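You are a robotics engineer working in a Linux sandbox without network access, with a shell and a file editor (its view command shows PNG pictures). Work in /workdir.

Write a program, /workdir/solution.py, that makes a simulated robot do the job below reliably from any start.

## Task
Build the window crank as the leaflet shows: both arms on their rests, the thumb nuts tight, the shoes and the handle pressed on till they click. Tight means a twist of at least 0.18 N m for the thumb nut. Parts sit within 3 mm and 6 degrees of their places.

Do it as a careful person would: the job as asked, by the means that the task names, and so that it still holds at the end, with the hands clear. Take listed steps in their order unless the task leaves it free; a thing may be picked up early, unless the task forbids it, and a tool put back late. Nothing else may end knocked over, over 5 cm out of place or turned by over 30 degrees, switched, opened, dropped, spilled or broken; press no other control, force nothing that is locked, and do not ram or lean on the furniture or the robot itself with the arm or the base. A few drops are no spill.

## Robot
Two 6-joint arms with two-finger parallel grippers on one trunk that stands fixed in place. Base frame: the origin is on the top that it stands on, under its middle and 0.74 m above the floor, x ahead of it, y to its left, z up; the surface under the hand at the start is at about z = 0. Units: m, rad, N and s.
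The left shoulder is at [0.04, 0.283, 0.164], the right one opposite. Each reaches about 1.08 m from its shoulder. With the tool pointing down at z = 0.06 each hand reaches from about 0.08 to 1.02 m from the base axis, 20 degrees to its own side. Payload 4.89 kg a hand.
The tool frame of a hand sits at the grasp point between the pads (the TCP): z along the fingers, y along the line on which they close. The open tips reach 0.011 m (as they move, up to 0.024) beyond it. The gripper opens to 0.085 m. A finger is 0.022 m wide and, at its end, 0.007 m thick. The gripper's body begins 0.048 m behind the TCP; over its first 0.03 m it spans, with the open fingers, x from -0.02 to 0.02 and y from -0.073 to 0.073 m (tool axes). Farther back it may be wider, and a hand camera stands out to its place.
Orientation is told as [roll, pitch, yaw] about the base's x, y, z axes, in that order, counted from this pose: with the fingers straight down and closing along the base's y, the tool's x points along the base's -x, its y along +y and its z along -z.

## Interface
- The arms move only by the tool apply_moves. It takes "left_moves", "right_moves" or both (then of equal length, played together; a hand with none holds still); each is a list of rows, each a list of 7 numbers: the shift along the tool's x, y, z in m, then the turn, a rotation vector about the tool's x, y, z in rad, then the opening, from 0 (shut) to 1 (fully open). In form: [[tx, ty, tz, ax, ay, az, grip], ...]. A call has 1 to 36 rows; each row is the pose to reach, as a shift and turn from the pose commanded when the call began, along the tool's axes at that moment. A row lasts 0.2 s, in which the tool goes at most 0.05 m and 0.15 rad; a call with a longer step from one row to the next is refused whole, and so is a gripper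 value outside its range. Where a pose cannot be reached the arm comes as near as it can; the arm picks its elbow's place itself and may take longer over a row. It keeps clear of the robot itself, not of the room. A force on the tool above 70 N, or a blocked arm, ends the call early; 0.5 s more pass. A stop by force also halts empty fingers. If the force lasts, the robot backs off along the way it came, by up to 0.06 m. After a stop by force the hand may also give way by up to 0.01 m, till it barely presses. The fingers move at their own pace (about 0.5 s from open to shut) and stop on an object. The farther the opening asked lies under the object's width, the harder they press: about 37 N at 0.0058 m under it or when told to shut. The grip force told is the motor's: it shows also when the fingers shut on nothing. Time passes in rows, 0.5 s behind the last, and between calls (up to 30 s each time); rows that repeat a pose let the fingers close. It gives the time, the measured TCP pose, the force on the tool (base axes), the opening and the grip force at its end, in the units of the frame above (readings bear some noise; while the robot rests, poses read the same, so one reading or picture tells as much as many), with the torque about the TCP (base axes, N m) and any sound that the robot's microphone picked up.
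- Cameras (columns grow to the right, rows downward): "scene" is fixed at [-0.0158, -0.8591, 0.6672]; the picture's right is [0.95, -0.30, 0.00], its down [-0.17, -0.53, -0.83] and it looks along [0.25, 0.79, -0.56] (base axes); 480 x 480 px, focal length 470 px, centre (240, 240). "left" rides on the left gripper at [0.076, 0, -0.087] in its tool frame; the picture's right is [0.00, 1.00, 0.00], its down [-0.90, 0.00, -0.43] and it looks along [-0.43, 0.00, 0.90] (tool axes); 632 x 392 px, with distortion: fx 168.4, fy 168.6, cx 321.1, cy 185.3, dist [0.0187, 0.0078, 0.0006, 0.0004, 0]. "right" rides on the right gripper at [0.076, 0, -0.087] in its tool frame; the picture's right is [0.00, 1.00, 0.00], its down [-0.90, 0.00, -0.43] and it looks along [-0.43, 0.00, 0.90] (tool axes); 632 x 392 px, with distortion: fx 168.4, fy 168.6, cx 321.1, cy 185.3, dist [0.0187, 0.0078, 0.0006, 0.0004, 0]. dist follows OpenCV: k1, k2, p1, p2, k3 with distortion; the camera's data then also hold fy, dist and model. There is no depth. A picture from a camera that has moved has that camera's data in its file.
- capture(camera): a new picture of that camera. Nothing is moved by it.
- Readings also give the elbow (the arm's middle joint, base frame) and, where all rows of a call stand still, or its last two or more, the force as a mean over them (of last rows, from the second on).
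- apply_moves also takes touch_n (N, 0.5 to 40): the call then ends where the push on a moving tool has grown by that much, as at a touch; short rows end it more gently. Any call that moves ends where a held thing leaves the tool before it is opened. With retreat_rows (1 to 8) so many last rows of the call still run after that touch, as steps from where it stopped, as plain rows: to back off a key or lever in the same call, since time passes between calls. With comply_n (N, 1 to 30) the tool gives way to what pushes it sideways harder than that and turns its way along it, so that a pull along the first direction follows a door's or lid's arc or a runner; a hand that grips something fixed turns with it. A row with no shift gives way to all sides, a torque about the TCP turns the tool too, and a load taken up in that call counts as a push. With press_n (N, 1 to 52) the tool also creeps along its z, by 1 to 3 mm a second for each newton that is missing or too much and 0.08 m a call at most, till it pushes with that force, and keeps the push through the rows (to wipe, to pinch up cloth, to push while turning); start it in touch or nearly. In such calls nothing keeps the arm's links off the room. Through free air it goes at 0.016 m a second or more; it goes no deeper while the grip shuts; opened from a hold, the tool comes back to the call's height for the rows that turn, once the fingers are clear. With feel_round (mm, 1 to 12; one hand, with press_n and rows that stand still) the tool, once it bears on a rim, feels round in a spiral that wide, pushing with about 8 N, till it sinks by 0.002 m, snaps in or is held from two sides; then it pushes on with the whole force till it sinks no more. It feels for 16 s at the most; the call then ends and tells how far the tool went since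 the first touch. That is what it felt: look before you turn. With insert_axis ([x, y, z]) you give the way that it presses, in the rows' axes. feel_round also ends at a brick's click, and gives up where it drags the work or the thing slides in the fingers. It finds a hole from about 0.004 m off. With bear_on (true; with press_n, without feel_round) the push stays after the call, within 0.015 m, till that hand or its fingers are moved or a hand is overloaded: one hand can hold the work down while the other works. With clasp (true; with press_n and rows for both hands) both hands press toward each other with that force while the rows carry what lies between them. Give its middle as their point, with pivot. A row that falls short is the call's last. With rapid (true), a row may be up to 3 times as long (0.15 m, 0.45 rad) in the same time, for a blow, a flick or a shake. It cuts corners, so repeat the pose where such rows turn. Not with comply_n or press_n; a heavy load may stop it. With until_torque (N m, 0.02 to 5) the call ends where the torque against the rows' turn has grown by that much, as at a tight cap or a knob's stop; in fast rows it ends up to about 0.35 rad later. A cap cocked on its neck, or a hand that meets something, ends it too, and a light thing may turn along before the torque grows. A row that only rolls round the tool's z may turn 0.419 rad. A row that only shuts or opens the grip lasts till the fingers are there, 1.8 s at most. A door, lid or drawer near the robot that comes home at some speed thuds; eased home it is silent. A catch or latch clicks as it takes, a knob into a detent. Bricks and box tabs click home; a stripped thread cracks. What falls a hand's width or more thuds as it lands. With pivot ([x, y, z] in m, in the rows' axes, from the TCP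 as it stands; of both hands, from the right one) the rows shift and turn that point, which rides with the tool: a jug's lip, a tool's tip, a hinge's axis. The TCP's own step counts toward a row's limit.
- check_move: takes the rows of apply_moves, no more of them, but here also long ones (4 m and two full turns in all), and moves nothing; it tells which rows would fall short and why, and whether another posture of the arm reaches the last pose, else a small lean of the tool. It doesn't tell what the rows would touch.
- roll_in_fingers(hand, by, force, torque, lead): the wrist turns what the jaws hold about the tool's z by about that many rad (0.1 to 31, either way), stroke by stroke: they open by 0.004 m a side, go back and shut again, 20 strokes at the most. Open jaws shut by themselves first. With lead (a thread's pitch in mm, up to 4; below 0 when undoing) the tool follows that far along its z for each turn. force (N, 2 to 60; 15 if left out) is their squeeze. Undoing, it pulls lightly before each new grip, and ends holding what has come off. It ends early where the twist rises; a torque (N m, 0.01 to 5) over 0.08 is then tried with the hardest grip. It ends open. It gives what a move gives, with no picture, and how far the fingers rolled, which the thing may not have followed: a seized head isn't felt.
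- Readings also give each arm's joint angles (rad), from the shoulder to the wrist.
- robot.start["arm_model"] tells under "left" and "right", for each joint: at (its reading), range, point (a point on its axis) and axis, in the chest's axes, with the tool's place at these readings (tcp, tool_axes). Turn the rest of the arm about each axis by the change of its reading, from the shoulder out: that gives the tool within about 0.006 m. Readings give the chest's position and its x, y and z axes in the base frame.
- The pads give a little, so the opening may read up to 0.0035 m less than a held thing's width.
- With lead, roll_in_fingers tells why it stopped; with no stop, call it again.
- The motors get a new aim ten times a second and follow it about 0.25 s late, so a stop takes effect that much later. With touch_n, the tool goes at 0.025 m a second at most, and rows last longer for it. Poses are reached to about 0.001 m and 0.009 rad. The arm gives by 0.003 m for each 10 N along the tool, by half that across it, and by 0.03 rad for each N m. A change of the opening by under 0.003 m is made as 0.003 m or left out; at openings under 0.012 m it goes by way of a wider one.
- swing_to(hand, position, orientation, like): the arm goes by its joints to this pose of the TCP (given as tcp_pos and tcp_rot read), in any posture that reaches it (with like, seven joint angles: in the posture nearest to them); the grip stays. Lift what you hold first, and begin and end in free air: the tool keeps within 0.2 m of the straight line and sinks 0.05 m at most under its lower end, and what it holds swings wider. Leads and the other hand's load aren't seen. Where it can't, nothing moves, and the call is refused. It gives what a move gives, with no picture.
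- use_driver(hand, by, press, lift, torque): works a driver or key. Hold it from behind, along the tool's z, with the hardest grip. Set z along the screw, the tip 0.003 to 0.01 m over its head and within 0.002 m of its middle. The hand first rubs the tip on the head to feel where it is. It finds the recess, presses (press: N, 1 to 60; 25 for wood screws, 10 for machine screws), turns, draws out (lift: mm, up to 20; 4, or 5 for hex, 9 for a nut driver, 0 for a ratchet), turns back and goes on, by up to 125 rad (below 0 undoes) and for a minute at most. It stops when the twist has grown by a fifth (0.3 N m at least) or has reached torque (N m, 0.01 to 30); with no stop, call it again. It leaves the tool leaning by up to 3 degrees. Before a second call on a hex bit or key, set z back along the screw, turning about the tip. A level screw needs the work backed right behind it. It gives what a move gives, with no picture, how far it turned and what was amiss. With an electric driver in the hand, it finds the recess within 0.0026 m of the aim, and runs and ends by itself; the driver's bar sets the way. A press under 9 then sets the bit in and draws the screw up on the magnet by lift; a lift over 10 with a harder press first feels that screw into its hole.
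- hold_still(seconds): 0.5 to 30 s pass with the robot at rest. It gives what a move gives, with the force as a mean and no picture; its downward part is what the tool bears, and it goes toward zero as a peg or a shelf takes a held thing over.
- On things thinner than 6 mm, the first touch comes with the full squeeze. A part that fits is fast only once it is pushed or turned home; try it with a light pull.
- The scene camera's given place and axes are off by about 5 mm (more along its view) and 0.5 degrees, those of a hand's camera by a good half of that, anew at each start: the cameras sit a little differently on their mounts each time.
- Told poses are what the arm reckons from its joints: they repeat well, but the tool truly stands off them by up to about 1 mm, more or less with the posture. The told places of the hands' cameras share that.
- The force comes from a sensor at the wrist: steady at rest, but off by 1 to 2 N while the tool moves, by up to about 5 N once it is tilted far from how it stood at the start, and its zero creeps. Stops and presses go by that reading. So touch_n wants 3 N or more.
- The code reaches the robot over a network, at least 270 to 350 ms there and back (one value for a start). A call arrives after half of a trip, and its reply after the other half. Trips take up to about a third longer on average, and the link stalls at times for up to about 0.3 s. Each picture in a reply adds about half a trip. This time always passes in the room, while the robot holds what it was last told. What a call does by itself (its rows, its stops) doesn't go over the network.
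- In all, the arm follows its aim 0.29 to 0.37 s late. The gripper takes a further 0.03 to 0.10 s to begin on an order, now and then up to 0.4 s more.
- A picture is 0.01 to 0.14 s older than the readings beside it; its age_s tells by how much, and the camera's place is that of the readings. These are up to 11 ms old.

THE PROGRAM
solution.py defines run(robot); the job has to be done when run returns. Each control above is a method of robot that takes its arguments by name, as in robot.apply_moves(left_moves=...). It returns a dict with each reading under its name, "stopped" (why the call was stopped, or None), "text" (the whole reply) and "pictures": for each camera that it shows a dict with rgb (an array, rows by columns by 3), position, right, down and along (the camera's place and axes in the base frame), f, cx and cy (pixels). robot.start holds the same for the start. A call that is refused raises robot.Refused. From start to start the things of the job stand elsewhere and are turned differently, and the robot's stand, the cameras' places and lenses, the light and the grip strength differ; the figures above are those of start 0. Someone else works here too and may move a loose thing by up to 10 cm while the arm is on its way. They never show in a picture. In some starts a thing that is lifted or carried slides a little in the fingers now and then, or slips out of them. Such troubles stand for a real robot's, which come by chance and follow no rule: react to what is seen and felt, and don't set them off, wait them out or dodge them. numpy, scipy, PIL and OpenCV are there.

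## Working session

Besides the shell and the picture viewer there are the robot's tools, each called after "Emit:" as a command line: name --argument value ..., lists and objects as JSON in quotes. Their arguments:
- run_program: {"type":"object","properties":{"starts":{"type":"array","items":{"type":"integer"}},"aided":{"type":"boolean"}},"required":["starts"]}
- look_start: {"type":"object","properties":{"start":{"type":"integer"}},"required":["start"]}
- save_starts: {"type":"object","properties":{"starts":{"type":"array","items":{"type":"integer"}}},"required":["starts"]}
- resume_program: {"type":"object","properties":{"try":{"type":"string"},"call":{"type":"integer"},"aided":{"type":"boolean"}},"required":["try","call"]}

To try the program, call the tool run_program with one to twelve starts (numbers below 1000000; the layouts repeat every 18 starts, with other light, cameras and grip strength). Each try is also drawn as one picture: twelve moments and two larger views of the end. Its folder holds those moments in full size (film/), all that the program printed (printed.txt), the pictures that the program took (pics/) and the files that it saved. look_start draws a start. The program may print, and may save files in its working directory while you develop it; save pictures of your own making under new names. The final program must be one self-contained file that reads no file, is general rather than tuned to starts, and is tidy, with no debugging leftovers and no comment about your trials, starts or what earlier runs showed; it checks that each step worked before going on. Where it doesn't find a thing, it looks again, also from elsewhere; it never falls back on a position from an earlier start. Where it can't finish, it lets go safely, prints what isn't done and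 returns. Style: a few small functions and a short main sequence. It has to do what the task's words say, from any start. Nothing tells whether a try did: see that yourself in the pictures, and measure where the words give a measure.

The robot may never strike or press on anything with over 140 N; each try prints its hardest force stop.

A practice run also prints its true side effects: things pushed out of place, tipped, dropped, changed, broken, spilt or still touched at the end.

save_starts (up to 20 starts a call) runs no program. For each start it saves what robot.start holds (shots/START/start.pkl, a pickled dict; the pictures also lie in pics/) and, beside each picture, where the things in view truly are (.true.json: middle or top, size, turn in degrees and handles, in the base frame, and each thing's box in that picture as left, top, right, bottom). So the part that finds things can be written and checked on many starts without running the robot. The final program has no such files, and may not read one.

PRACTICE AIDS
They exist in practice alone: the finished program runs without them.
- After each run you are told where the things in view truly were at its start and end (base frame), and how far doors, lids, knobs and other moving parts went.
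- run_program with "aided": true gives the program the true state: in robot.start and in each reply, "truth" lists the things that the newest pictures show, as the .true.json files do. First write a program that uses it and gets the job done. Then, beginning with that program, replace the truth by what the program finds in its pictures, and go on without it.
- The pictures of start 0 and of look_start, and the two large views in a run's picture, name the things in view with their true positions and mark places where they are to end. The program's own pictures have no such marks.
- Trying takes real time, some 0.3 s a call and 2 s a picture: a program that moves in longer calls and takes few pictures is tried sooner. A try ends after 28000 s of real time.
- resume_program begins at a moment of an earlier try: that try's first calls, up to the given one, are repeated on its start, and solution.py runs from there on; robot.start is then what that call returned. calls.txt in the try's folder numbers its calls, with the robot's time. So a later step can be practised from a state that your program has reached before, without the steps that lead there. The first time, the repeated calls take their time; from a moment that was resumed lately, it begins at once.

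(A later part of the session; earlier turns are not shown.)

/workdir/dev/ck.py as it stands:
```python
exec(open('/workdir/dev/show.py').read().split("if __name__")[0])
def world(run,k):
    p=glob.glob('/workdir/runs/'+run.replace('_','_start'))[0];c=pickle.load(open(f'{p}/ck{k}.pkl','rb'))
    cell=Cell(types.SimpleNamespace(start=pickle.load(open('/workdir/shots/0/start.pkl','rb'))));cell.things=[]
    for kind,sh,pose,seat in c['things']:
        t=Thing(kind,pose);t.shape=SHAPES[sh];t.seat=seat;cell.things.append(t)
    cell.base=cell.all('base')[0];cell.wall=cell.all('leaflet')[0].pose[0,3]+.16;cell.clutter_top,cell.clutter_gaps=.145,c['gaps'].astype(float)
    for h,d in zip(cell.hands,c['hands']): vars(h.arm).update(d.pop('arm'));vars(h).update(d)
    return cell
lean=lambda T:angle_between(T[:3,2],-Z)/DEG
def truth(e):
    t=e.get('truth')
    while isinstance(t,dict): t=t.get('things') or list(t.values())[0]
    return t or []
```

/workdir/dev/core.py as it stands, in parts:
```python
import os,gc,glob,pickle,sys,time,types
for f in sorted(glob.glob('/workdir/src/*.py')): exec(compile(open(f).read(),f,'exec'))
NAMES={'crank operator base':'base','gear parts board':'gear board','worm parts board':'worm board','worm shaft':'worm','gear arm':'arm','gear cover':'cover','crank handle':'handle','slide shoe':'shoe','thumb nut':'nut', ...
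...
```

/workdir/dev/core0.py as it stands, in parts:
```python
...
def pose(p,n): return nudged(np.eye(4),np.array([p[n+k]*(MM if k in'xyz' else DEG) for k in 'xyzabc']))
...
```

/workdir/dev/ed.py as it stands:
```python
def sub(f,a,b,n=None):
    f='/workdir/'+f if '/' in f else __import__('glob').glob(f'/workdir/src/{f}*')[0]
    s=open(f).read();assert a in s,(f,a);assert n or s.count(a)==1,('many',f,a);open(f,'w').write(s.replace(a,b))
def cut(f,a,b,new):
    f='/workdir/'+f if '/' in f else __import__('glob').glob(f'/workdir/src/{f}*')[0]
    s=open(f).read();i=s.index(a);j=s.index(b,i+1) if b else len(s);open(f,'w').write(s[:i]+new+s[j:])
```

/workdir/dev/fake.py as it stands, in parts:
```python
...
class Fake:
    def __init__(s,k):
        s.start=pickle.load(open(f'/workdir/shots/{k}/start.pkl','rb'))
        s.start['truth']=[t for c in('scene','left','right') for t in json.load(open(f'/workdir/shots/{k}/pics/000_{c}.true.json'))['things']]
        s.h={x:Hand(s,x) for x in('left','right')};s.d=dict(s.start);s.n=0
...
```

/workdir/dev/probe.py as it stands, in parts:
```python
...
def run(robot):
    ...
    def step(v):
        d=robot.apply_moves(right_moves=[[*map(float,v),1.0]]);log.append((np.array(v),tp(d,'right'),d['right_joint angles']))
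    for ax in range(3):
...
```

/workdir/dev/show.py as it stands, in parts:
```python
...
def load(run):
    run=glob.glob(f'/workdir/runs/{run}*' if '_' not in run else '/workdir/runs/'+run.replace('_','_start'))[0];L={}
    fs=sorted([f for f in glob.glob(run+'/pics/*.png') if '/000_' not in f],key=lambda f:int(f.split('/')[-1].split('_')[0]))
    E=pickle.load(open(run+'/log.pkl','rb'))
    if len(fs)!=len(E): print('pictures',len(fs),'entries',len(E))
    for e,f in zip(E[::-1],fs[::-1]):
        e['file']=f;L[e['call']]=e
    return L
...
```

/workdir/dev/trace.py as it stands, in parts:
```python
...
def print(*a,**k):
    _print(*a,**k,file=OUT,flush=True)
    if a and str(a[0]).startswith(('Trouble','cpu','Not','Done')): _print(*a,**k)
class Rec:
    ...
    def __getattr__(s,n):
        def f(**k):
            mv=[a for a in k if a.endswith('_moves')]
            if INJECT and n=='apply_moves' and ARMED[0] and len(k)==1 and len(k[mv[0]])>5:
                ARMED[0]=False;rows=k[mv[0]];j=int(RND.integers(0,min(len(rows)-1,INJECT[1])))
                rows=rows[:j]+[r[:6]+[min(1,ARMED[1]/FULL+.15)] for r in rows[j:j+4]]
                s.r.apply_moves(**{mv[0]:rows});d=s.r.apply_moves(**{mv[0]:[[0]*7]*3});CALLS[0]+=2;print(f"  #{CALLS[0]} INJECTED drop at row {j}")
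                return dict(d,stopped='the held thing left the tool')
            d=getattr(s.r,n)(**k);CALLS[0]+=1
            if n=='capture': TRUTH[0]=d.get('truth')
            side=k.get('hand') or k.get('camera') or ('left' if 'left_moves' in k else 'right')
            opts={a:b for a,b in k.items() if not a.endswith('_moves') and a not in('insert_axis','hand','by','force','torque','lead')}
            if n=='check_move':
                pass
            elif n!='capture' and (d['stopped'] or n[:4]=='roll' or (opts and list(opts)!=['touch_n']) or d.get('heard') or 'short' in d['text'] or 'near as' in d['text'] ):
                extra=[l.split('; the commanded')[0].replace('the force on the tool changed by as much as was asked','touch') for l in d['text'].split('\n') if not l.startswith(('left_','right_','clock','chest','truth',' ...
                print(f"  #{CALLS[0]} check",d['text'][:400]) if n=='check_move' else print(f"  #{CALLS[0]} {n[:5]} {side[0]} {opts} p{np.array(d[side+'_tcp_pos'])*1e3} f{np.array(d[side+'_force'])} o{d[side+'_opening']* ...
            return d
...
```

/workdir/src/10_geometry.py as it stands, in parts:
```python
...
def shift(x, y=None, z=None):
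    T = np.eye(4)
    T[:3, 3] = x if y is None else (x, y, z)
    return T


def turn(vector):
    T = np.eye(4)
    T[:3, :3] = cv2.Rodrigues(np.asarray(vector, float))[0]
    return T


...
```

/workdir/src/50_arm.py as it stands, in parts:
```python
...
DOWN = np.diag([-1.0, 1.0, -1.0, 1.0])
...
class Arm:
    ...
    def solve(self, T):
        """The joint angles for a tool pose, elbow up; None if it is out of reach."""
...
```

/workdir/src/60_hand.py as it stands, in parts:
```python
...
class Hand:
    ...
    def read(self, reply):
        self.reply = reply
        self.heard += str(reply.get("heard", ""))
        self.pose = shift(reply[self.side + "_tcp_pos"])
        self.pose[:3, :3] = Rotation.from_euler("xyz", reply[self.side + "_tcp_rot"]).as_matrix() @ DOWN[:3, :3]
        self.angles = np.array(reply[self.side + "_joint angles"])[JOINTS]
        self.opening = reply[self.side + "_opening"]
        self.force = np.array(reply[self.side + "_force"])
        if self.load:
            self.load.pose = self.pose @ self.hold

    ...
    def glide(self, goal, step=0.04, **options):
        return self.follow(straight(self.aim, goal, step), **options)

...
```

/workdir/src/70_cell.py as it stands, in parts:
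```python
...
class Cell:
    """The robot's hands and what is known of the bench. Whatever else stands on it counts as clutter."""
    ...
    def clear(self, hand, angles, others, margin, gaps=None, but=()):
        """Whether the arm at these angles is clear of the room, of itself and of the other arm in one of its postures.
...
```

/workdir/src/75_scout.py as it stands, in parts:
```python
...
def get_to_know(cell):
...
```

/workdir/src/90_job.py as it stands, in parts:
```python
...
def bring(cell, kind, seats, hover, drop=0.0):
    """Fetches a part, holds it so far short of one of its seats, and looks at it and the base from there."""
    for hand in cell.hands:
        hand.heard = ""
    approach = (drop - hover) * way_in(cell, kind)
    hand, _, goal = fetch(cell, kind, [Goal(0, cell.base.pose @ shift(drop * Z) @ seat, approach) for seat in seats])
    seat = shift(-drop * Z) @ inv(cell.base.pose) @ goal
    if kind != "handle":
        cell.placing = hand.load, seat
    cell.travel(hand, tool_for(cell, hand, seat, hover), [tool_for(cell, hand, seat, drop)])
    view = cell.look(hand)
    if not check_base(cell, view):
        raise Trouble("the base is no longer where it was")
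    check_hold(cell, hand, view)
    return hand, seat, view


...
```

```bash
cd /workdir && cat dev/tlay.py | head -60; cat runs/053_start175/trace.txt | cut -c1-260 | head -70
```

```text
exec(open('/workdir/dev/ck.py').read())
seed,N=int(sys.argv[1]),int(sys.argv[2]);R=np.random.default_rng(seed)
hanging=frame([0,-0.052,0.08],X,-Z)
JOBS=[('worm',[shift(0,0,.08)],.05,0)]+[('bushing',spun(shift(x,0,.0715)),.0592,.018) for x in STUDS]+[('arm',[arm_seat(x)],.05,0) for x in STUDS]+[('cover',[shift(0,0,.082)@turn(a*Z) for a in (0,np.pi)],.05,0)]+[('nut',spun(shift(x,0,.1115)),.021,0) for x in STUDS]+[('shoe',spun(arm_seat(x)@PIN),.025,0) for x in STUDS]+[('handle',[hanging@turn(r*DEG*Y) for r in (-90,90,-75,75,-60,60)],.024,0)]
def make():
    while True:
        cell=world('050_166',1);cell.clutter_gaps[:]=1
        dx,dy=R.choice([0,-.05]),R.choice([R.uniform(-.15,.15),R.uniform(-.42,.42)])
        cell.things=[t for t in cell.things if t.kind not in STOCK]
        for t in cell.things:
            if t.kind!='foot': t.pose=shift(dx,dy-.02,0)@t.pose
        cell.wall+=dx
        yaw=R.uniform(-180,180)
        cell.base.pose=shift(.33+dx+R.uniform(-.05,.09),dy+R.uniform(-.08,.08),0)@turn(yaw*DEG*Z)
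        sk=carry(cell.base.pose,np.array([(x,y,z) for x in np.linspace(-.18,.18,19) for y in (-.045,0,.045) for z in (0.003,.06)]))
        feet=min(t.shape.clearance(t.pose,carry(u.pose,[(x,y,.005) for x in (-.09,0,.09) for y in np.linspace(-.145,.145,7)])).min() for t in cell.all('foot') for u in cell.all('board'))
        if feet>.005 and min(t.shape.clearance(t.pose,sk).min() for t in cell.besides(cell.base))>.02: return cell,yaw,dx,dy
for n in range(N):
    cell,yaw,dx,dy=make();bad=[];low=[]
    for h in cell.hands: h.angles=PARKS[1];h.pose=h.aim=h.arm.chain(PARKS[1])[0]
    for h in cell.hands:
        if sum(1 for _ in itertools.islice(cell.viewpoints(carry(cell.base.pose,.1*Z),.15,[h],(),None),20))<20: bad.append('cal'+h.side)
    for kind,seats,hover,drop in JOBS:
        part=Thing(kind,shift(0.3,2,0));goals=[Goal(0,cell.base.pose@shift(drop*Z)@s,(drop-hover)*way_in(cell,kind)) for s in seats]
        for face in ((1,-1) if kind=='handle' else (1,)):
            pairs=sorted(itertools.product([g for g in building_grips(kind) if g.tool[2,2]*face<0],goals),key=lambda p:R.random())[:300];ok=None
            for cell.berth in BERTHS[::2]:
                for (g,goal),h in itertools.product(pairs,cell.hands):
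                    if h.strain(goal.pose@g.tool)<np.inf and delivers(cell,h,part,g,goal): ok=h,g,goal;break
                if ok: break
            if not ok: bad.append(kind+('-' if face<0 else ''))
            elif cell.berth<BERTHS[0]: low.append(f"{kind}{cell.berth*1e3:.0f}")
        part.seat=seats[0];part.pose=cell.base.pose@seats[0];cell.things.append(part)
        if kind in('nut','shoe'):
            cell.berth=BERTHS[-1]
            P,gap,spins=(part.middle+(tip_reach(.0256)-.005)*Z,.038,SPINS) if kind=='nut' else (carry(part.pose,tip_reach(.018)*Z),.04,(0,180,-20,20,160,200))
            if not any(cell.reaches(h,[upright(P,(yaw+s)*DEG)],MM,gaps=[gap]) for h in cell.hands for s in spins): bad.append('over'+kind)
    if bad or low: print(f"dx{dx:.2f} dy{dy:.2f} base{(cell.base.pose[:2,3]*1e3).round()} yaw{yaw:.0f}",'BAD' if bad else '',*bad,'low',*low,flush=True)
print('done',N)
looking over the bench
 cal left skew[-0.  0.  0.] base[ 296.2 -337.9    0.2] yaw-93.3
 cal right skew[ 0.6  0.  -0.3] base[ 296.2 -337.9    0.2] yaw-93.3
 #63 notice 8s arm[322 -70] arm[322  20] bus[ 382 -128] bus[440 -62] sho[ 122 -106] sho[134  76]
 #69 notice 6s arm[322 -70] arm[322  20] bus[ 382 -128] bus[440 -62] sho[ 122 -106] sho[134  76] cov[ 128 -734] wor[ 344 -598] han[ 154 -636] nut[ 396 -642] nut[ 372 -740]
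== step 1 at call 69
worm
 #75 inspect worm True [ 357.8 -598.    25. ] tilt0 4s ERR[-0.3  0.5  0. ] t90/0
  plan worm 0s right cost-0.0 lean0/0 goal[ 296.3 -337.9   80.2] tilt0
  #79 refit worm d[ 0.5 -0.8 -0.3] r[-0.  -0.   1.4] s0.47 ERR[ 0.2 -0.6 -0.3] t90/0
  #83 refit worm held d[-0.1  0.2  0. ] r[-0.   0.4  0.9] s0.39 ERR[ 0.1 -0.4  0.5] t90/0
  #84 picked o9.7
  #87 INJECTED drop at row 6
Trouble: the worm slipped out of the fingers
  #94 refit base d[ 0.2 -0.1  0.1] r[-0.  0. -0.] s0.61 ERR[-0.8 -0.6 -0.2] t0/0
   sits worm False
  #97 refit base d[ 0.  -0.1  0.2] r[ 0. -0. -0.] s0.56 ERR[-0.7 -0.7 -0. ] t0/0
   sits worm False
  #100 refit base d[ 0.3 -0.1  0.1] r[-0.  -0.   0.1] s0.57 ERR[-0.4 -0.8 -0.1] t0/0
   sits worm False
   hunt worm 1.27
   hunt worm 1.29
 #118 HUNT worm True b[194.9  55.7   9.3] 22s ERR[-0.  -0.9 -2.6] t85/4
 #128 inspect worm True [ 348.3 -522.2    7.8] tilt0 8s ERR[-1.4  0.3 -4.2] t85/0
  plan worm 0s None
  plan worm 0s None
  plan worm 0s None
  plan worm 0s None
  plan worm 0s None
  plan worm 0s None
  plan worm 0s None
  plan worm 0s None
  plan worm 0s None
  plan worm 0s None
  plan worm 0s None
  plan worm 0s None
  plan worm 0s None
Trouble: the worm lies where no hand can take it
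 #142 inspect worm True [ 348.9 -522.3    8.8] tilt0 8s ERR[-0.2 -0.1 -3.2] t85/0
  plan worm 0s None
  plan worm 0s None
  plan worm 0s None
  plan worm 0s None
  plan worm 0s None
  plan worm 0s None
  plan worm 0s None
  plan worm 0s None
  plan worm 0s None
  plan worm 0s None
  plan worm 0s None
Trouble: the worm lies where no hand can take it
 #159 inspect worm True [ 348.8 -522.4    8.3] tilt0 9s ERR[-0.3 -0.3 -3.7] t85/0
  plan worm 0s None
  plan worm 0s None
  plan worm 0s None
  plan worm 0s None
  plan worm 0s None
  plan worm 0s None
  plan worm 0s None
  plan worm 0s None
  plan worm 0s None
Trouble: the worm lies where no hand can take it
 #177 inspect worm True [ 348.  -521.8    7.8] tilt0 9s ERR[-1.5  0.6 -4.2] t85/0
  plan worm 0s None
  plan worm 0s None
  plan worm 0s None
  plan worm 0s None
  plan worm 0s None
  plan worm 0s None
  plan worm 0s None
```

Emit:
save_starts --starts '[19,20,21,22,23,24,25,26,27,28,29,30,31,32,33,34,35,36,39,41]'

```text
shots/19: start.pkl, pics/000_scene.true.json, pics/000_right.true.json, pics/000_left.true.json
shots/20: start.pkl, pics/000_scene.true.json, pics/000_right.true.json, pics/000_left.true.json
shots/21: start.pkl, pics/000_scene.true.json, pics/000_right.true.json, pics/000_left.true.json
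shots/22: start.pkl, pics/000_scene.true.json, pics/000_right.true.json, pics/000_left.true.json
shots/23: start.pkl, pics/000_scene.true.json, pics/000_right.true.json, pics/000_left.true.json
shots/24: start.pkl, pics/000_scene.true.json, pics/000_right.true.json, pics/000_left.true.json
shots/25: start.pkl, pics/000_scene.true.json, pics/000_right.true.json, pics/000_left.true.json
shots/26: start.pkl, pics/000_scene.true.json, pics/000_right.true.json, pics/000_left.true.json
shots/27: start.pkl, pics/000_scene.true.json, pics/000_right.true.json, pics/000_left.true.json
shots/28: start.pkl, pics/000_scene.true.json, pics/000_right.true.json, pics/000_left.true.json
shots/29: start.pkl, pics/000_scene.true.json, pics/000_right.true.json, pics/000_left.true.json
shots/30: start.pkl, pics/000_scene.true.json, pics/000_right.true.json, pics/000_left.true.json
shots/31: start.pkl, pics/000_scene.true.json, pics/000_right.true.json, pics/000_left.true.json
shots/32: start.pkl, pics/000_scene.true.json, pics/000_right.true.json, pics/000_left.true.json
shots/33: start.pkl, pics/000_scene.true.json, pics/000_right.true.json, pics/000_left.true.json
shots/34: start.pkl, pics/000_scene.true.json, pics/000_right.true.json, pics/000_left.true.json
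shots/35: start.pkl, pics/000_scene.true.json, pics/000_right.true.json, pics/000_left.true.json
shots/36: start.pkl, pics/000_scene.true.json, pics/000_right.true.json, pics/000_left.true.json
shots/39: start.pkl, pics/000_scene.true.json, pics/000_right.true.json, pics/000_left.true.json
shots/41: start.pkl, pics/000_scene.true.json, pics/000_right.true.json, pics/000_left.true.json
```

```bash
cd /workdir && python3 - <<'E'
exec(open('dev/ed.py').read())
sub('75','''    for hand in cell.hands:
        hand.glide(shift(0, 0, max(0.0, 0.36 - hand.pose[2, 3])) @ hand.aim)
''','''    for hand in cell.hands:  # above the leaflet, then away from the wall
        hand.glide(shift(0, 0, max(0.0, 0.36 - hand.pose[2, 3])) @ hand.aim)
        hand.glide(shift(min(0.0, cell.wall - 0.12 - hand.pose[0, 3]), 0, 0) @ hand.aim)
''')
E
cat > dev/tstart.py <<'E'
import pickle,glob,sys,time
exec(''.join(open(f).read() for f in sorted(glob.glob('src/*.py'))))
np.set_printoptions(suppress=True,linewidth=170,precision=3)
RND=np.random.default_rng(int(sys.argv[1]))
class Stop(Exception): pass
class R:
    class Refused(Exception): pass
    def __init__(s,k): s.start=pickle.load(open(f'shots/{k}/start.pkl','rb'));s.state=dict(s.start)
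    def put(s,h,T):
        q=h.arm.solve(T)
        if q is None: raise Stop(f'unreachable {T[:3,3]}')
        s.state=dict(s.state,stopped=None,text='');s.state[h.side+'_tcp_pos']=T[:3,3];s.state[h.side+'_tcp_rot']=Rotation.from_matrix(T[:3,:3]@DOWN[:3,:3]).as_euler('xyz');s.state[h.side+'_joint angles']=np.insert(q,2,0)
    def check_move(s,**k): return dict(text='')
    def apply_moves(s,**k):
        h=s.cell.hands['right_moves' in k];r=k[h.side+'_moves'][-1]
        s.put(h,h.aim@shift(r[:3])@turn(np.array(r[3:6])));return s.state
LOOKS=[]
Cell.look=lambda c,h:LOOKS.append(h.side[0]) or 1
table_hue=lambda *a:0
def find_fixture(*a): raise Stop('ok')
P=[]
for k in sorted(int(p.split('/')[1]) for p in glob.glob('shots/*')):
    for n in range(int(sys.argv[2])):
        r=R(k);c=r.cell=Cell(r);LOOKS.clear();t=time.time()
        try:
            for h in c.hands:
                if n: r.put(h,shift(RND.uniform(-1,1,3)*[.06,.08,.04])@h.pose);h.read(r.state);h.aim=h.pose
            p=np.array([h.pose[:3,3] for h in c.hands]);q=[h.angles for h in c.hands]
            if not n: P.append([k%18,*p.ravel()])
            get_to_know(c)
        except (Stop,Trouble) as e:
            if str(e)!='ok' or len(LOOKS)<6 or time.time()-t>5: print(k,n,p.ravel(),e,''.join(LOOKS),round(time.time()-t),flush=True)
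P=np.array(P);print(P.min(0),P.max(0))
E
time ./py dev/tstart.py 1 4
```

```text
[ 0.     0.291 -0.049  0.267  0.317 -0.79   0.267] [17.     0.643  0.79   0.372  0.61   0.072  0.375]
real	0m26.819s
user	0m26.595s
sys	0m0.181s
```

```bash
cd /workdir && cat src/80_handling.py; ls runs/053_start175/pics | tail -5
```

```text
# ---------------------------------------------------------------- taking and putting down

Grip = collections.namedtuple("Grip", "cost tool width lie")  # tool: in the part's frame; lie: the part in its goal's
Goal = collections.namedtuple("Goal", "cost pose approach", defaults=[0.025 * Z])  # approach: whence the part comes
Plan = collections.namedtuple("Plan", "hand grip goal")
SPINS = range(0, 360, 15)
# A hold, in mm: the part's width between the pads and the ends of the line along which they touch it. Then the turns
# about the part's z and y axes at which they can.
Hold = collections.namedtuple("Hold", "width a b spins rolls", defaults=[(0,)])
HOLDS = {"worm": Hold(9.4, (0, -38, 0), (0, -64, 0), (90, 270)),
         "arm": Hold(16.2, (36, 0, 3.6), (66, 0, 3.6), (0, 180)),
         "cover": Hold(58.3, (-54, 0, 14), (54, 0, 14), (0, 180)),
         "handle": Hold(6.1, (13, -18.25, 0), (35, -18.25, 0), (0, 180)),
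         "bushing": Hold(21.5, (0, 0, -6), (0, 0, 6), SPINS),
         "shoe": Hold(17.8, (0, 0, -7), (0, 0, 6.5), SPINS),
         "nut": Hold(25.6, (0, 0, -5), (0, 0, 5), SPINS)}
# These are good only for moving a part aside.
OTHER_HOLDS = {"handle": [Hold(18.7, (0, 0, 0), (0, -13, 0), (90, 270), (0, -45, 45, 90)),
                          Hold(18.9, (53, -28, 0), (53, -43, 0), (90, 270), (0, -45, 45, 90))],
               "arm": [Hold(16.2, (66, 0, 2), (130, 0, 2), (0, 180))],
               "cover": [Hold(58.3, (-54, 0, 10), (54, 0, 10), (0, 180))],
               "worm": [Hold(15.6, (0, -24, 0), (0, 24, 0), (90, 270))]}
# What it costs to let a part go at a tilt: it falls upright from a small one, and a round one also rests on its side.
TILT_COSTS = collections.defaultdict(lambda: ((0, 15, 30, 45, 75, 90, 180), (0, 0.5, 1.5, 6, 14, 30, 40)), {
    "bushing": ((0, 35, 55, 90, 125, 145, 180), (0, 1.2, 11, 8, 11, 1.2, 0)),
    "handle": ((0, 15, 30, 150, 165, 180), (0, 0.5, 9, 9, 0.5, 0)),
    "shoe": ((0, 30, 50, 90, 105, 180), (0, 1.2, 11, 8, 16, 16)),
    "nut": ((0, 15, 35, 90, 105, 180), (0, 1.2, 11, 8, 16, 16))})


@functools.cache
def grips(kind, hold, leans, slides):
    """Ways to grip the kind from above, leaning and off its middle by so much (degrees, mm), at several depths.
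    Those cost less that have more of the line of touch well on the pads, and the part's origin on the camera's side."""
    width, a, b, spins, rolls = hold
    line, found = np.linspace(a, b, 41) * MM, []
    for lean, slide, depth in itertools.product(leans, slides, (7, 5, 3.5, 2, 0, -2)):
        place = turn(lean * DEG * Y) @ DOWN @ shift(slide * MM, 0, depth * MM - tip_reach(width * MM))
        for spin, roll in itertools.product(spins, rolls):
            tool = shift(line[20]) @ turn(roll * DEG * Y) @ turn(spin * DEG * Z) @ place
            if kind not in ROUND or spin == 0:
                x, _, z = carry(inv(tool), line).T
                inside = np.minimum(0.011 - np.abs(x), tip_reach(width * MM) - z) / MM
                touch = np.clip(inside / 3, 0, 1).mean() * np.linalg.norm(line[-1] - line[0]) / MM
                room = SHAPES[kind].clearance(inv(tool), finger_points(width * MM + PLAY)).min() / MM
            if inside.max() > 1.8 and touch > 1.8 and room > 3:
                cost = 6 / touch - depth / 20 + abs(slide) / (10 if kind in ROUND else 25) + abs(lean) / 150
                unseen = kind not in ROUND and inv(tool)[0, 3] < -0.01
                found.append(Grip(cost + 1.5 * unseen, tool, width * MM, np.eye(4)))
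    return found


def building_grips(kind):
    leans = {"nut": (0,), "shoe": (0, -15, 15), "handle": (0, 180, -15, 15, -165, 165)}.get(kind, (0, -15, 15, -30, 30))
    slides = {"nut": (0,), "cover": (0, -12, 12, -24, 24), "arm": (0, -3, 3), "handle": (0,)}.get(kind, (0, -4, 4))
    return grips(kind, HOLDS[kind], leans, slides)


@functools.cache
def turning_grips(kind):
    """The grips with which a part may be moved to a free place, each with the best way to lay it down there."""
    leans = tuple(range(-60, 61, 15) if kind == "worm" else range(-180, 180, 15))
    slides = (0, -4, 4, -7, 7, -9, 9) if kind in (*ROUND, "handle") else tuple(range(-48, 49, 8))
    slants = np.arange(-75, 76, 15)
    puts = np.array([turn(slant * DEG * Y) @ DOWN for slant in slants])
    ups, found = puts[:, 2, :3].T, []
    body = (HAND_BALLS[:, :3] @ ups - HAND_BALLS[:, 3:]).min(0) - 8 * MM
    holds = [HOLDS[kind], *OTHER_HOLDS.get(kind, ())]
    for grip in (grip for hold in holds for grip in grips(kind, hold, leans, slides)):
        lows = (carry(inv(grip.tool), SHAPES[kind].skin) @ ups).min(0)
        drops = np.maximum(0.5 * MM, lows - np.minimum((finger_points(grip.width) @ ups).min(0) - 2 * MM, body))
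        tilts = np.arccos(np.clip(grip.tool[2, :3] @ ups, -1, 1)) / DEG
        costs = np.interp(tilts, *TILT_COSTS[kind]) + (slants / 35) ** 2 + drops / (10 * MM)
        best = costs.argmin()
        lie = shift((drops - lows)[best] * Z) @ puts[best] @ inv(grip.tool)
        lie = shift(-carry(lie, middle_of(kind)) * [1, 1, 0]) @ lie
        found.append(grip._replace(cost=grip.cost + costs[best], lie=lie))
    return found


def fits(cell, hand, part, T, width, approach=0 * Z):
    """Whether the hand can come to T along its fingers and by the approach, work them there and rise."""
    poses, gaps = [T, shift(approach) @ T, T @ shift(0, 0, -0.035), T], (width, min(width + cell.play, FULL))
    return cell.reaches(hand, poses, 1.2 * MM, gaps=gaps, but=[part])


def delivers(cell, hand, part, grip, goal):
    return fits(cell, hand, part, goal.pose @ grip.lie @ grip.tool, grip.width, goal.approach)


def plan(cell, part, grips, goals):
    """The best hand and grip with which the part can be taken where it lies and brought to one of the goals."""
    options, misses = [], 0
    for grip in grips:
        T = part.pose @ grip.tool
        if abs(T[2, 1]) < 0.42 and T[2, 2] < -0.45 and carry(T, finger_points(grip.width))[:, 2].min() > MM:
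            cost = grip.cost + 3 * abs(T[2, 1]) + 0.3 * cell.dice.random()
            options += [(cost + hand.strain(T), hand, grip) for hand in cell.hands]
    for cost, hand, grip in sorted(options, key=lambda option: option[0]):
        if cost < np.inf and misses < 40 and fits(cell, hand, part, part.pose @ grip.tool, grip.width):
            costs = [goal.cost + hand.strain(goal.pose @ grip.lie @ grip.tool) for goal in goals]
            for k in np.argsort(costs)[:min(150, np.isfinite(costs).sum())]:
                if delivers(cell, hand, part, grip, goals[k]):
                    return Plan(hand, grip, goals[k].pose @ grip.lie)
            misses += 1
    return None


def refit(cell, thing, view, leeway, start=None, axes=np.eye(3), reaches=(4, 2.5, 1.5, 1.5)):
    """The thing's pose as the view shows it, and how well the view bears that out."""
    views = [view.among(cell.besides(thing))]
    T = fit(thing.shape, thing.pose if start is None else start, views, leeway, reaches, axes)
    found = support(thing.shape, T, views)
    return T, found.sum() / max(len(found), 10)


def check_hold(cell, hand, view):
    """Notes how the load lies in the fingers now: it may have slid along the pads, and tipped between them."""
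    part, views, tip = hand.load, [view.among(cell.besides(hand.load))], hand.pose @ shift(0, 0, 0.02)
    small = part.kind in ROUND
    slides = np.outer(range(-6, 7, 2), (0.8, 0.6)) if small else itertools.product((0, -3, 3, -6, 6), (0, -3, 3))
    starts = [tip @ shift(x * MM, 0, z * MM) @ turn(pitch * DEG * Y) @ inv(tip) @ part.pose
              for (x, z), pitch in itertools.product(slides, [0] if small else (0, -4, 4, -8, 8, -13, 13))]

    def merit(T):
        moved = difference(inv(tip) @ T @ inv(part.pose) @ tip, np.eye(4))
        return evidence(part.shape, T, views) - np.linalg.norm(moved[:3]) / MM - 0.3 * np.linalg.norm(moved[3:]) / DEG

    leeway = (0.25, 0.3, 0.25, 0.2, 1, 0.2) if small else (1, 0.5, 1, 0.5, 1.5, 0.5)
    for reaches, kept in (((3,), 8), ((2.5, 1.5, 1.5), 1)):
        starts = sorted((fit(part.shape, T, views, leeway, reaches, tip[:3, :3]) for T in starts), key=merit)[-kept:]
    hand.carry_as(starts[0])


def back_out(hand, way=0.03):
    hand.glide(hand.aim @ shift(0, 0, -way), 0.015)


def pick(cell, part, hand, grip):
    hand.set_gap(grip.width + cell.play)
    T = part.pose @ grip.tool
    cell.travel(hand, T @ shift(0, 0, -0.035), [T, *way_out(T)])
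    part.pose, sureness = refit(cell, part, cell.look(hand), (2.5, 2.5, 0.4, 0.1, 0.1, 2))
    if sureness < 0.15:
        raise Trouble(f"the {part.kind} is no longer where it was")
    T = part.pose @ grip.tool
    hand.glide(T @ shift(0, 0, -0.02))
    hand.glide(T, 3 * MM, touch_n=5)
    if distance(hand.pose, T) < 2.5 * MM:
        if part.kind == "arm" and carry(T, finger_points(grip.width))[:, 2].min() > lowest(part.shape, part.pose):
            hand.glide(shift(-0.004 * Z) @ T, MM, touch_n=4)  # an arm is so thin that the tips must reach its support
        hand.set_gap(0)
    if hand.gap or not -4.5 * MM < hand.opening - grip.width < 2 * MM:
        hand.set_gap(max(hand.opening, grip.width) + cell.play)
        back_out(hand)
        cell.bar(hand, T)
        raise Trouble(f"the fingers did not close on the {part.kind}")
    hand.load, hand.source, part.width = part, part.pose, grip.width
    hand.carry_as(refit(cell, part, cell.look(hand), (2, 1.5, 0.1, 0.4, 0.4, 1.5), axes=hand.pose[:3, :3])[0])
    cell.drive(hand, straight(hand.aim, way_out(hand.aim)[0], 0.01))


def space(cell, part, points):
    """How far the points are from the clutter and from all things but the part."""
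    gaps = [thing.shape.clearance(thing.pose, points).min() for thing in cell.besides(part)]
    return min(cell.clutter_gaps[ground_index(points)].min(), *gaps)


def free_spots(cell, part, hands):
    """Other places of bare table that one of the hands reaches with ease, as goals. Near and roomy ones cost less."""
    spots, radius = [], np.linalg.norm(part.shape.skin - middle_of(part.kind), axis=1).max()
    for x, y in itertools.product(np.arange(0.16, 0.5, 0.03), np.arange(-0.57, 0.58, 0.03) + cell.base.pose[1, 3]):
        room, far = space(cell, part, np.array([[x, y, 0.008]])) - radius, np.linalg.norm([x, y, 0] - part.middle)
        in_reach = any(hand.strain(upright([x, y, 0.25])) < np.inf for hand in hands)
        cramped = any(np.linalg.norm([x, y, 0] - foot.middle) < 0.29 for foot in cell.all("foot"))
        if room > 0.015 and far > 0.045 and in_reach and not cramped:
            spots.append((3 * far + 40 * max(0, 0.05 - room) + 12 * max(0, 0.22 - x) + 0.1 * cell.dice.random(), x, y))
    return [Goal(cost, shift(x, y, 0) @ turn(yaw * DEG * Z))
            for cost, x, y in sorted(spots)[:40] for yaw in range(0, 360, 30)]


def put_down(cell, hand, goal):
    T = goal @ inv(hand.hold)
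    cell.travel(hand, shift(0.025 * Z) @ T, [T])
    hand.glide(T, 2.5 * MM, touch_n=5)
    tilted_arm = hand.load.kind == "arm" and goal[2, 2] < 0.9  # its gear has to pass between the fingers
    hand.let_go(0.04 if tilted_arm else 8 * MM)
    back_out(hand)


def put_back(cell, hand):
    """Takes the load off the work and lays it down: a small part in the open, where it shows best, and any other
    where it came from."""
    part = hand.load
    if distance(part.pose, hand.source) < 0.01:
        hand.let_go()
        return back_out(hand)
    way = -cell.base.pose[:3, 1] if part.kind == "handle" else Z
    cell.drive(hand, straight(hand.aim, shift(0.045 * way) @ hand.aim, 0.01))
    check_hold(cell, hand, cell.look(hand))
    lie = shift(*-carry(hand.source, middle_of(part.kind))[:2], 2 * MM - lowest(part.shape, hand.source)) @ hand.source
    spots, source = [spot.pose @ lie for spot in free_spots(cell, part, [hand])], [shift(MM * Z) @ hand.source]
    goals = spots + source if part.kind in ROUND else source + spots
    fitting = (goal for goal in goals if fits(cell, hand, part, goal @ inv(hand.hold), part.width))
    for goal in itertools.islice(fitting, 5):
        with contextlib.suppress(NoWay):
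            return put_down(cell, hand, goal)
    raise NoWay(f"there is no place to lay the {part.kind} down")


def stands_ready(cell, part):
    """Whether a part lies flat and right side up, so that it can be built in as it is gripped."""
    skin = carry(shift(MM * Z) @ part.pose, part.shape.skin)
    leans_on_board = any(board.shape.clearance(board.pose, skin).min() < 0.6 * MM for board in cell.all("board"))
    up = abs(part.pose[2, 2]) if part.kind == "handle" else part.pose[2, 2]
    return up > np.cos(1 * DEG) and not part.fallen and not (leans_on_board and part.kind in ROUND)


def take(cell, part, grips, goals):
    """Picks the part up by the best plan for which there is a way. Returns that plan, if there is one."""
    for _ in range(10):
        way = plan(cell, part, grips, goals)
        with contextlib.suppress(NoWay):
            if way:
                pick(cell, part, way.hand, way.grip)
            return way
    return None


def slides(cell, part):
    """Ways by which the part can slide, first those that soon end in the open and lay it right side up."""
    skin, found = carry(shift(2 * MM * Z) @ part.pose, part.shape.skin), []
    for way in map(heading, rotvec(cell.base.pose)[2] + np.arange(0, 360, 5) * DEG):
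        rooms = ((far, space(cell, part, skin + far * way)) for far in np.arange(0.02, 0.33, 0.02))
        costs = [(far - 10 * min(room, 0.045) + 0.08 * way @ part.pose[:3, 2], far * way)
                 for far, room in itertools.takewhile(lambda pair: pair[1] > 0, rooms)]
        found += sorted(costs, key=lambda pair: pair[0])[:1]
    return [way for _, way in sorted(found, key=lambda pair: pair[0])]


def pushes(cell, part):
    """Tool poses with the back of a shut finger behind the part, each with the way that it is to go."""
    floor = max(lowest(part.shape, part.pose), 0) + 2 * MM
    for way in slides(cell, part):
        for aim in [part.middle, *cell.dice.choice(carry(part.pose, part.shape.skin), 8)]:
            line = aim - np.outer(np.arange(0.2, 0, -2 * MM), unit(way))
            start = line[np.argmax(part.shape.clearance(part.pose, line) < 0.02)] * [1, 1, 0] + floor * Z
            for lean, side in itertools.product(np.array([0, 20, -20, 35, -35]) * DEG, (1, -1)):
                tip = frame(start + 0.011 * abs(np.sin(lean)) * Z, -Z, side * np.cross(way, Z)) @ turn(lean * Y)
                if space(cell, part, carry(tip @ shift(0, 0, -tip_reach(0)), finger_points(0.0))) > MM:
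                    yield tip @ shift(0, 0, -tip_reach(0)), way + 0.012 * unit(way)


def shove(cell, part):
    """Pushes a part that cannot be gripped into the open."""
    for (T, way), hand in itertools.product(itertools.islice(pushes(cell, part), 600), cell.hands):
        rows = straight(T, shift(way) @ T, 0.02)
        if cell.reaches(hand, [T], MM, gaps=[0.0]) and cell.reaches(hand, rows, MM, gaps=[0.0], but=[part]):
            hand.set_gap(0)
            cell.travel(hand, T @ shift(0, 0, -0.03), [T, rows[-1]])
            if hand.glide(T, 3 * MM, touch_n=5):
                hand.glide(shift(2 * MM * Z) @ hand.pose)
            hand.glide(shift(way) @ hand.aim, 5 * MM, touch_n=7)
            part.pose, part.fallen = shift((hand.pose - T)[:3, 3] * [1, 1, 0]) @ part.pose, True
            hand.glide(shift(-0.005 * unit(way)) @ hand.aim)
            return back_out(hand)
    raise Trouble(f"the {part.kind} lies where no hand can take it")


def move_aside(cell, part, hands):
    """Lays the part on a free place for one of the hands, as upright as can be. If it is out of reach otherwise, the
    fingers open less wide and the arms come nearer to the robot itself."""
    berth = cell.berth
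    try:
        for cell.berth, cell.play in itertools.product(BERTHS[BERTHS <= berth], (PLAY, 4 * MM)):
            way = take(cell, part, turning_grips(part.kind), free_spots(cell, part, hands))
            if way:
                return put_down(cell, way.hand, way.goal)
    finally:
        cell.berth, cell.play = berth, PLAY
    shove(cell, part)


def builders(cell, part, goals):
    """The hands that could bring the part to one of the goals if it lay in the open; a ready one keeps its side up."""
    ready = stands_ready(cell, part)
    grips = [grip for grip in building_grips(part.kind) if not ready or (part.pose @ grip.tool)[2, 2] < 0]
    pairs = sorted(itertools.product(grips, goals), key=lambda _: cell.dice.random())[:300]
    hands = [hand for hand in cell.hands if any(delivers(cell, hand, part, *pair) for pair in pairs)]
    if not hands:
        raise NoWay(f"no hand can bring the {part.kind} to its seat")
    return hands


def fetch(cell, kind, goals):
    """Picks up a part of the kind for one of the goals, after standing it up or moving it if need be."""
    near = goals[0].pose[:3, 3]
    for _ in range(6):
        part = locate(cell, kind, near)
        if kind == "bushing" and part.pose[2, 2] < 0:
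            part.pose = part.pose @ turn(np.pi * X)
        way = stands_ready(cell, part) and take(cell, part, building_grips(kind), goals)
        if way:
            return way
        move_aside(cell, part, builders(cell, part, goals))
        near = part.middle
    raise Trouble(f"the {kind} could not be stood up")


295_right.png
298_right.json
298_right.png
301_right.json
301_right.png
```

```bash
cd /workdir && cat dev/ck.py && cat dev/show.py && grep -n "inspect\|HUNT" runs/053_start175/trace.txt | head; ./py dev/show.py 053_start175 128 142 2>&1 | tail -3
```

```text
exec(open('/workdir/dev/show.py').read().split("if __name__")[0])
def world(run,k):
    p=glob.glob('/workdir/runs/'+run.replace('_','_start'))[0];c=pickle.load(open(f'{p}/ck{k}.pkl','rb'))
    cell=Cell(types.SimpleNamespace(start=pickle.load(open('/workdir/shots/0/start.pkl','rb'))));cell.things=[]
    for kind,sh,pose,seat in c['things']:
        t=Thing(kind,pose);t.shape=SHAPES[sh];t.seat=seat;cell.things.append(t)
    cell.base=cell.all('base')[0];cell.wall=cell.all('leaflet')[0].pose[0,3]+.16;cell.clutter_top,cell.clutter_gaps=.145,c['gaps'].astype(float)
    for h,d in zip(cell.hands,c['hands']): vars(h.arm).update(d.pop('arm'));vars(h).update(d)
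    return cell
lean=lambda T:angle_between(T[:3,2],-Z)/DEG
def truth(e):
    t=e.get('truth')
    while isinstance(t,dict): t=t.get('things') or list(t.values())[0]
    return t or []
# show.py RUN call[:zoomwidth] ... ; draws the fits of these pictures
exec(open('/workdir/dev/core.py').read())
np.set_printoptions(suppress=True,linewidth=170,precision=1)
def load(run):
    run=glob.glob(f'/workdir/runs/{run}*' if '_' not in run else '/workdir/runs/'+run.replace('_','_start'))[0];L={}
    fs=sorted([f for f in glob.glob(run+'/pics/*.png') if '/000_' not in f],key=lambda f:int(f.split('/')[-1].split('_')[0]))
    E=pickle.load(open(run+'/log.pkl','rb'))
    if len(fs)!=len(E): print('pictures',len(fs),'entries',len(E))
    for e,f in zip(E[::-1],fs[::-1]):
        e['file']=f;L[e['call']]=e
    return L
def view_of(e):
    f=e['file']
    pic=dict(e['pic'],rgb=cv2.imread(f)[...,::-1].copy())
    return View(pic,types.SimpleNamespace(mount=e['mount'],opening=e['opening'],table_hue=e['hue'],side=e['side']),e['balls'].astype(float))
def things_of(e): return [Thing(k,T) for k,T in e['things']]
if __name__=='__main__':
    L=load(sys.argv[1]);ims=[]
    for a in sys.argv[2:]:
        c,*o=a.split(':');e=L[int(c)];v=view_of(e);items=[(SHAPES[k],T) for k,T in e['fits']]
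        if 'n' in o: items=[]
        if 'all' in o: items=[(SHAPES[k],T) for k,T in e['things'] if k!='foot']
        w=[int(x) for x in o if x.isdigit()]
        if w:
            P=carry(e['fits'][-1][1],middle_of(e['fits'][-1][0])) if e['fits'] and 't' not in o else carry(v.tool,[0,0,.04])
            im=draw(v,items,P,w[0],w[0]*392/632,632/w[0]);im=cv2.resize(im,(632,392))
        else:
            P=carry(v.camera,[-.03,.06,1]);im=draw(v,items,P,632,392,1)
        cv2.putText(im,a,(4,14),0,.5,(255,255,0));ims.append(im)
    save('/tmp/a.png',grid(ims,2 if len(ims)<5 else 3))
8: #75 inspect worm True [ 357.8 -598.    25. ] tilt0 4s ERR[-0.3  0.5  0. ] t90/0
23: #118 HUNT worm True b[194.9  55.7   9.3] 22s ERR[-0.  -0.9 -2.6] t85/4
24: #128 inspect worm True [ 348.3 -522.2    7.8] tilt0 8s ERR[-1.4  0.3 -4.2] t85/0
39: #142 inspect worm True [ 348.9 -522.3    8.8] tilt0 8s ERR[-0.2 -0.1 -3.2] t85/0
52: #159 inspect worm True [ 348.8 -522.4    8.3] tilt0 9s ERR[-0.3 -0.3 -3.7] t85/0
63: #177 inspect worm True [ 348.  -521.8    7.8] tilt0 9s ERR[-1.5  0.6 -4.2] t85/0
72: #194 inspect worm True [ 348.7 -522.5    8.4] tilt0 10s ERR[-0.5 -0.4 -3.6] t85/0
79: #211 inspect worm True [ 349.2 -522.2    7.9] tilt0 9s ERR[ 0.1 -0.1 -4.1] t85/0
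84: #228 inspect worm True [ 348.6 -522.6    8.4] tilt0 9s ERR[-0.6 -0.5 -3.6] t85/0
89: #245 inspect worm True [ 348.4 -521.8    8.4] tilt0 9s ERR[-0.6  0.3 -3.6] t85/0
    run=glob.glob(f'/workdir/runs/{run}*' if '_' not in run else '/workdir/runs/'+run.replace('_','_start'))[0];L={}
        ~~~~~~~~~~~~~~~~~~~~~~~~~~~~~~~~~~~~~~~~~~~~~~~~~~~~~~~~~~~~~~~~~~~~~~~~~~~~~~~~~~~~~~~~~~~~~~~~~~~~^^^
IndexError: list index out of range
```

```bash
cd /workdir && ./py dev/show.py 053_175 128 142 159:300 177:all 2>&1 | tail -3
```

```text
(no output)
```

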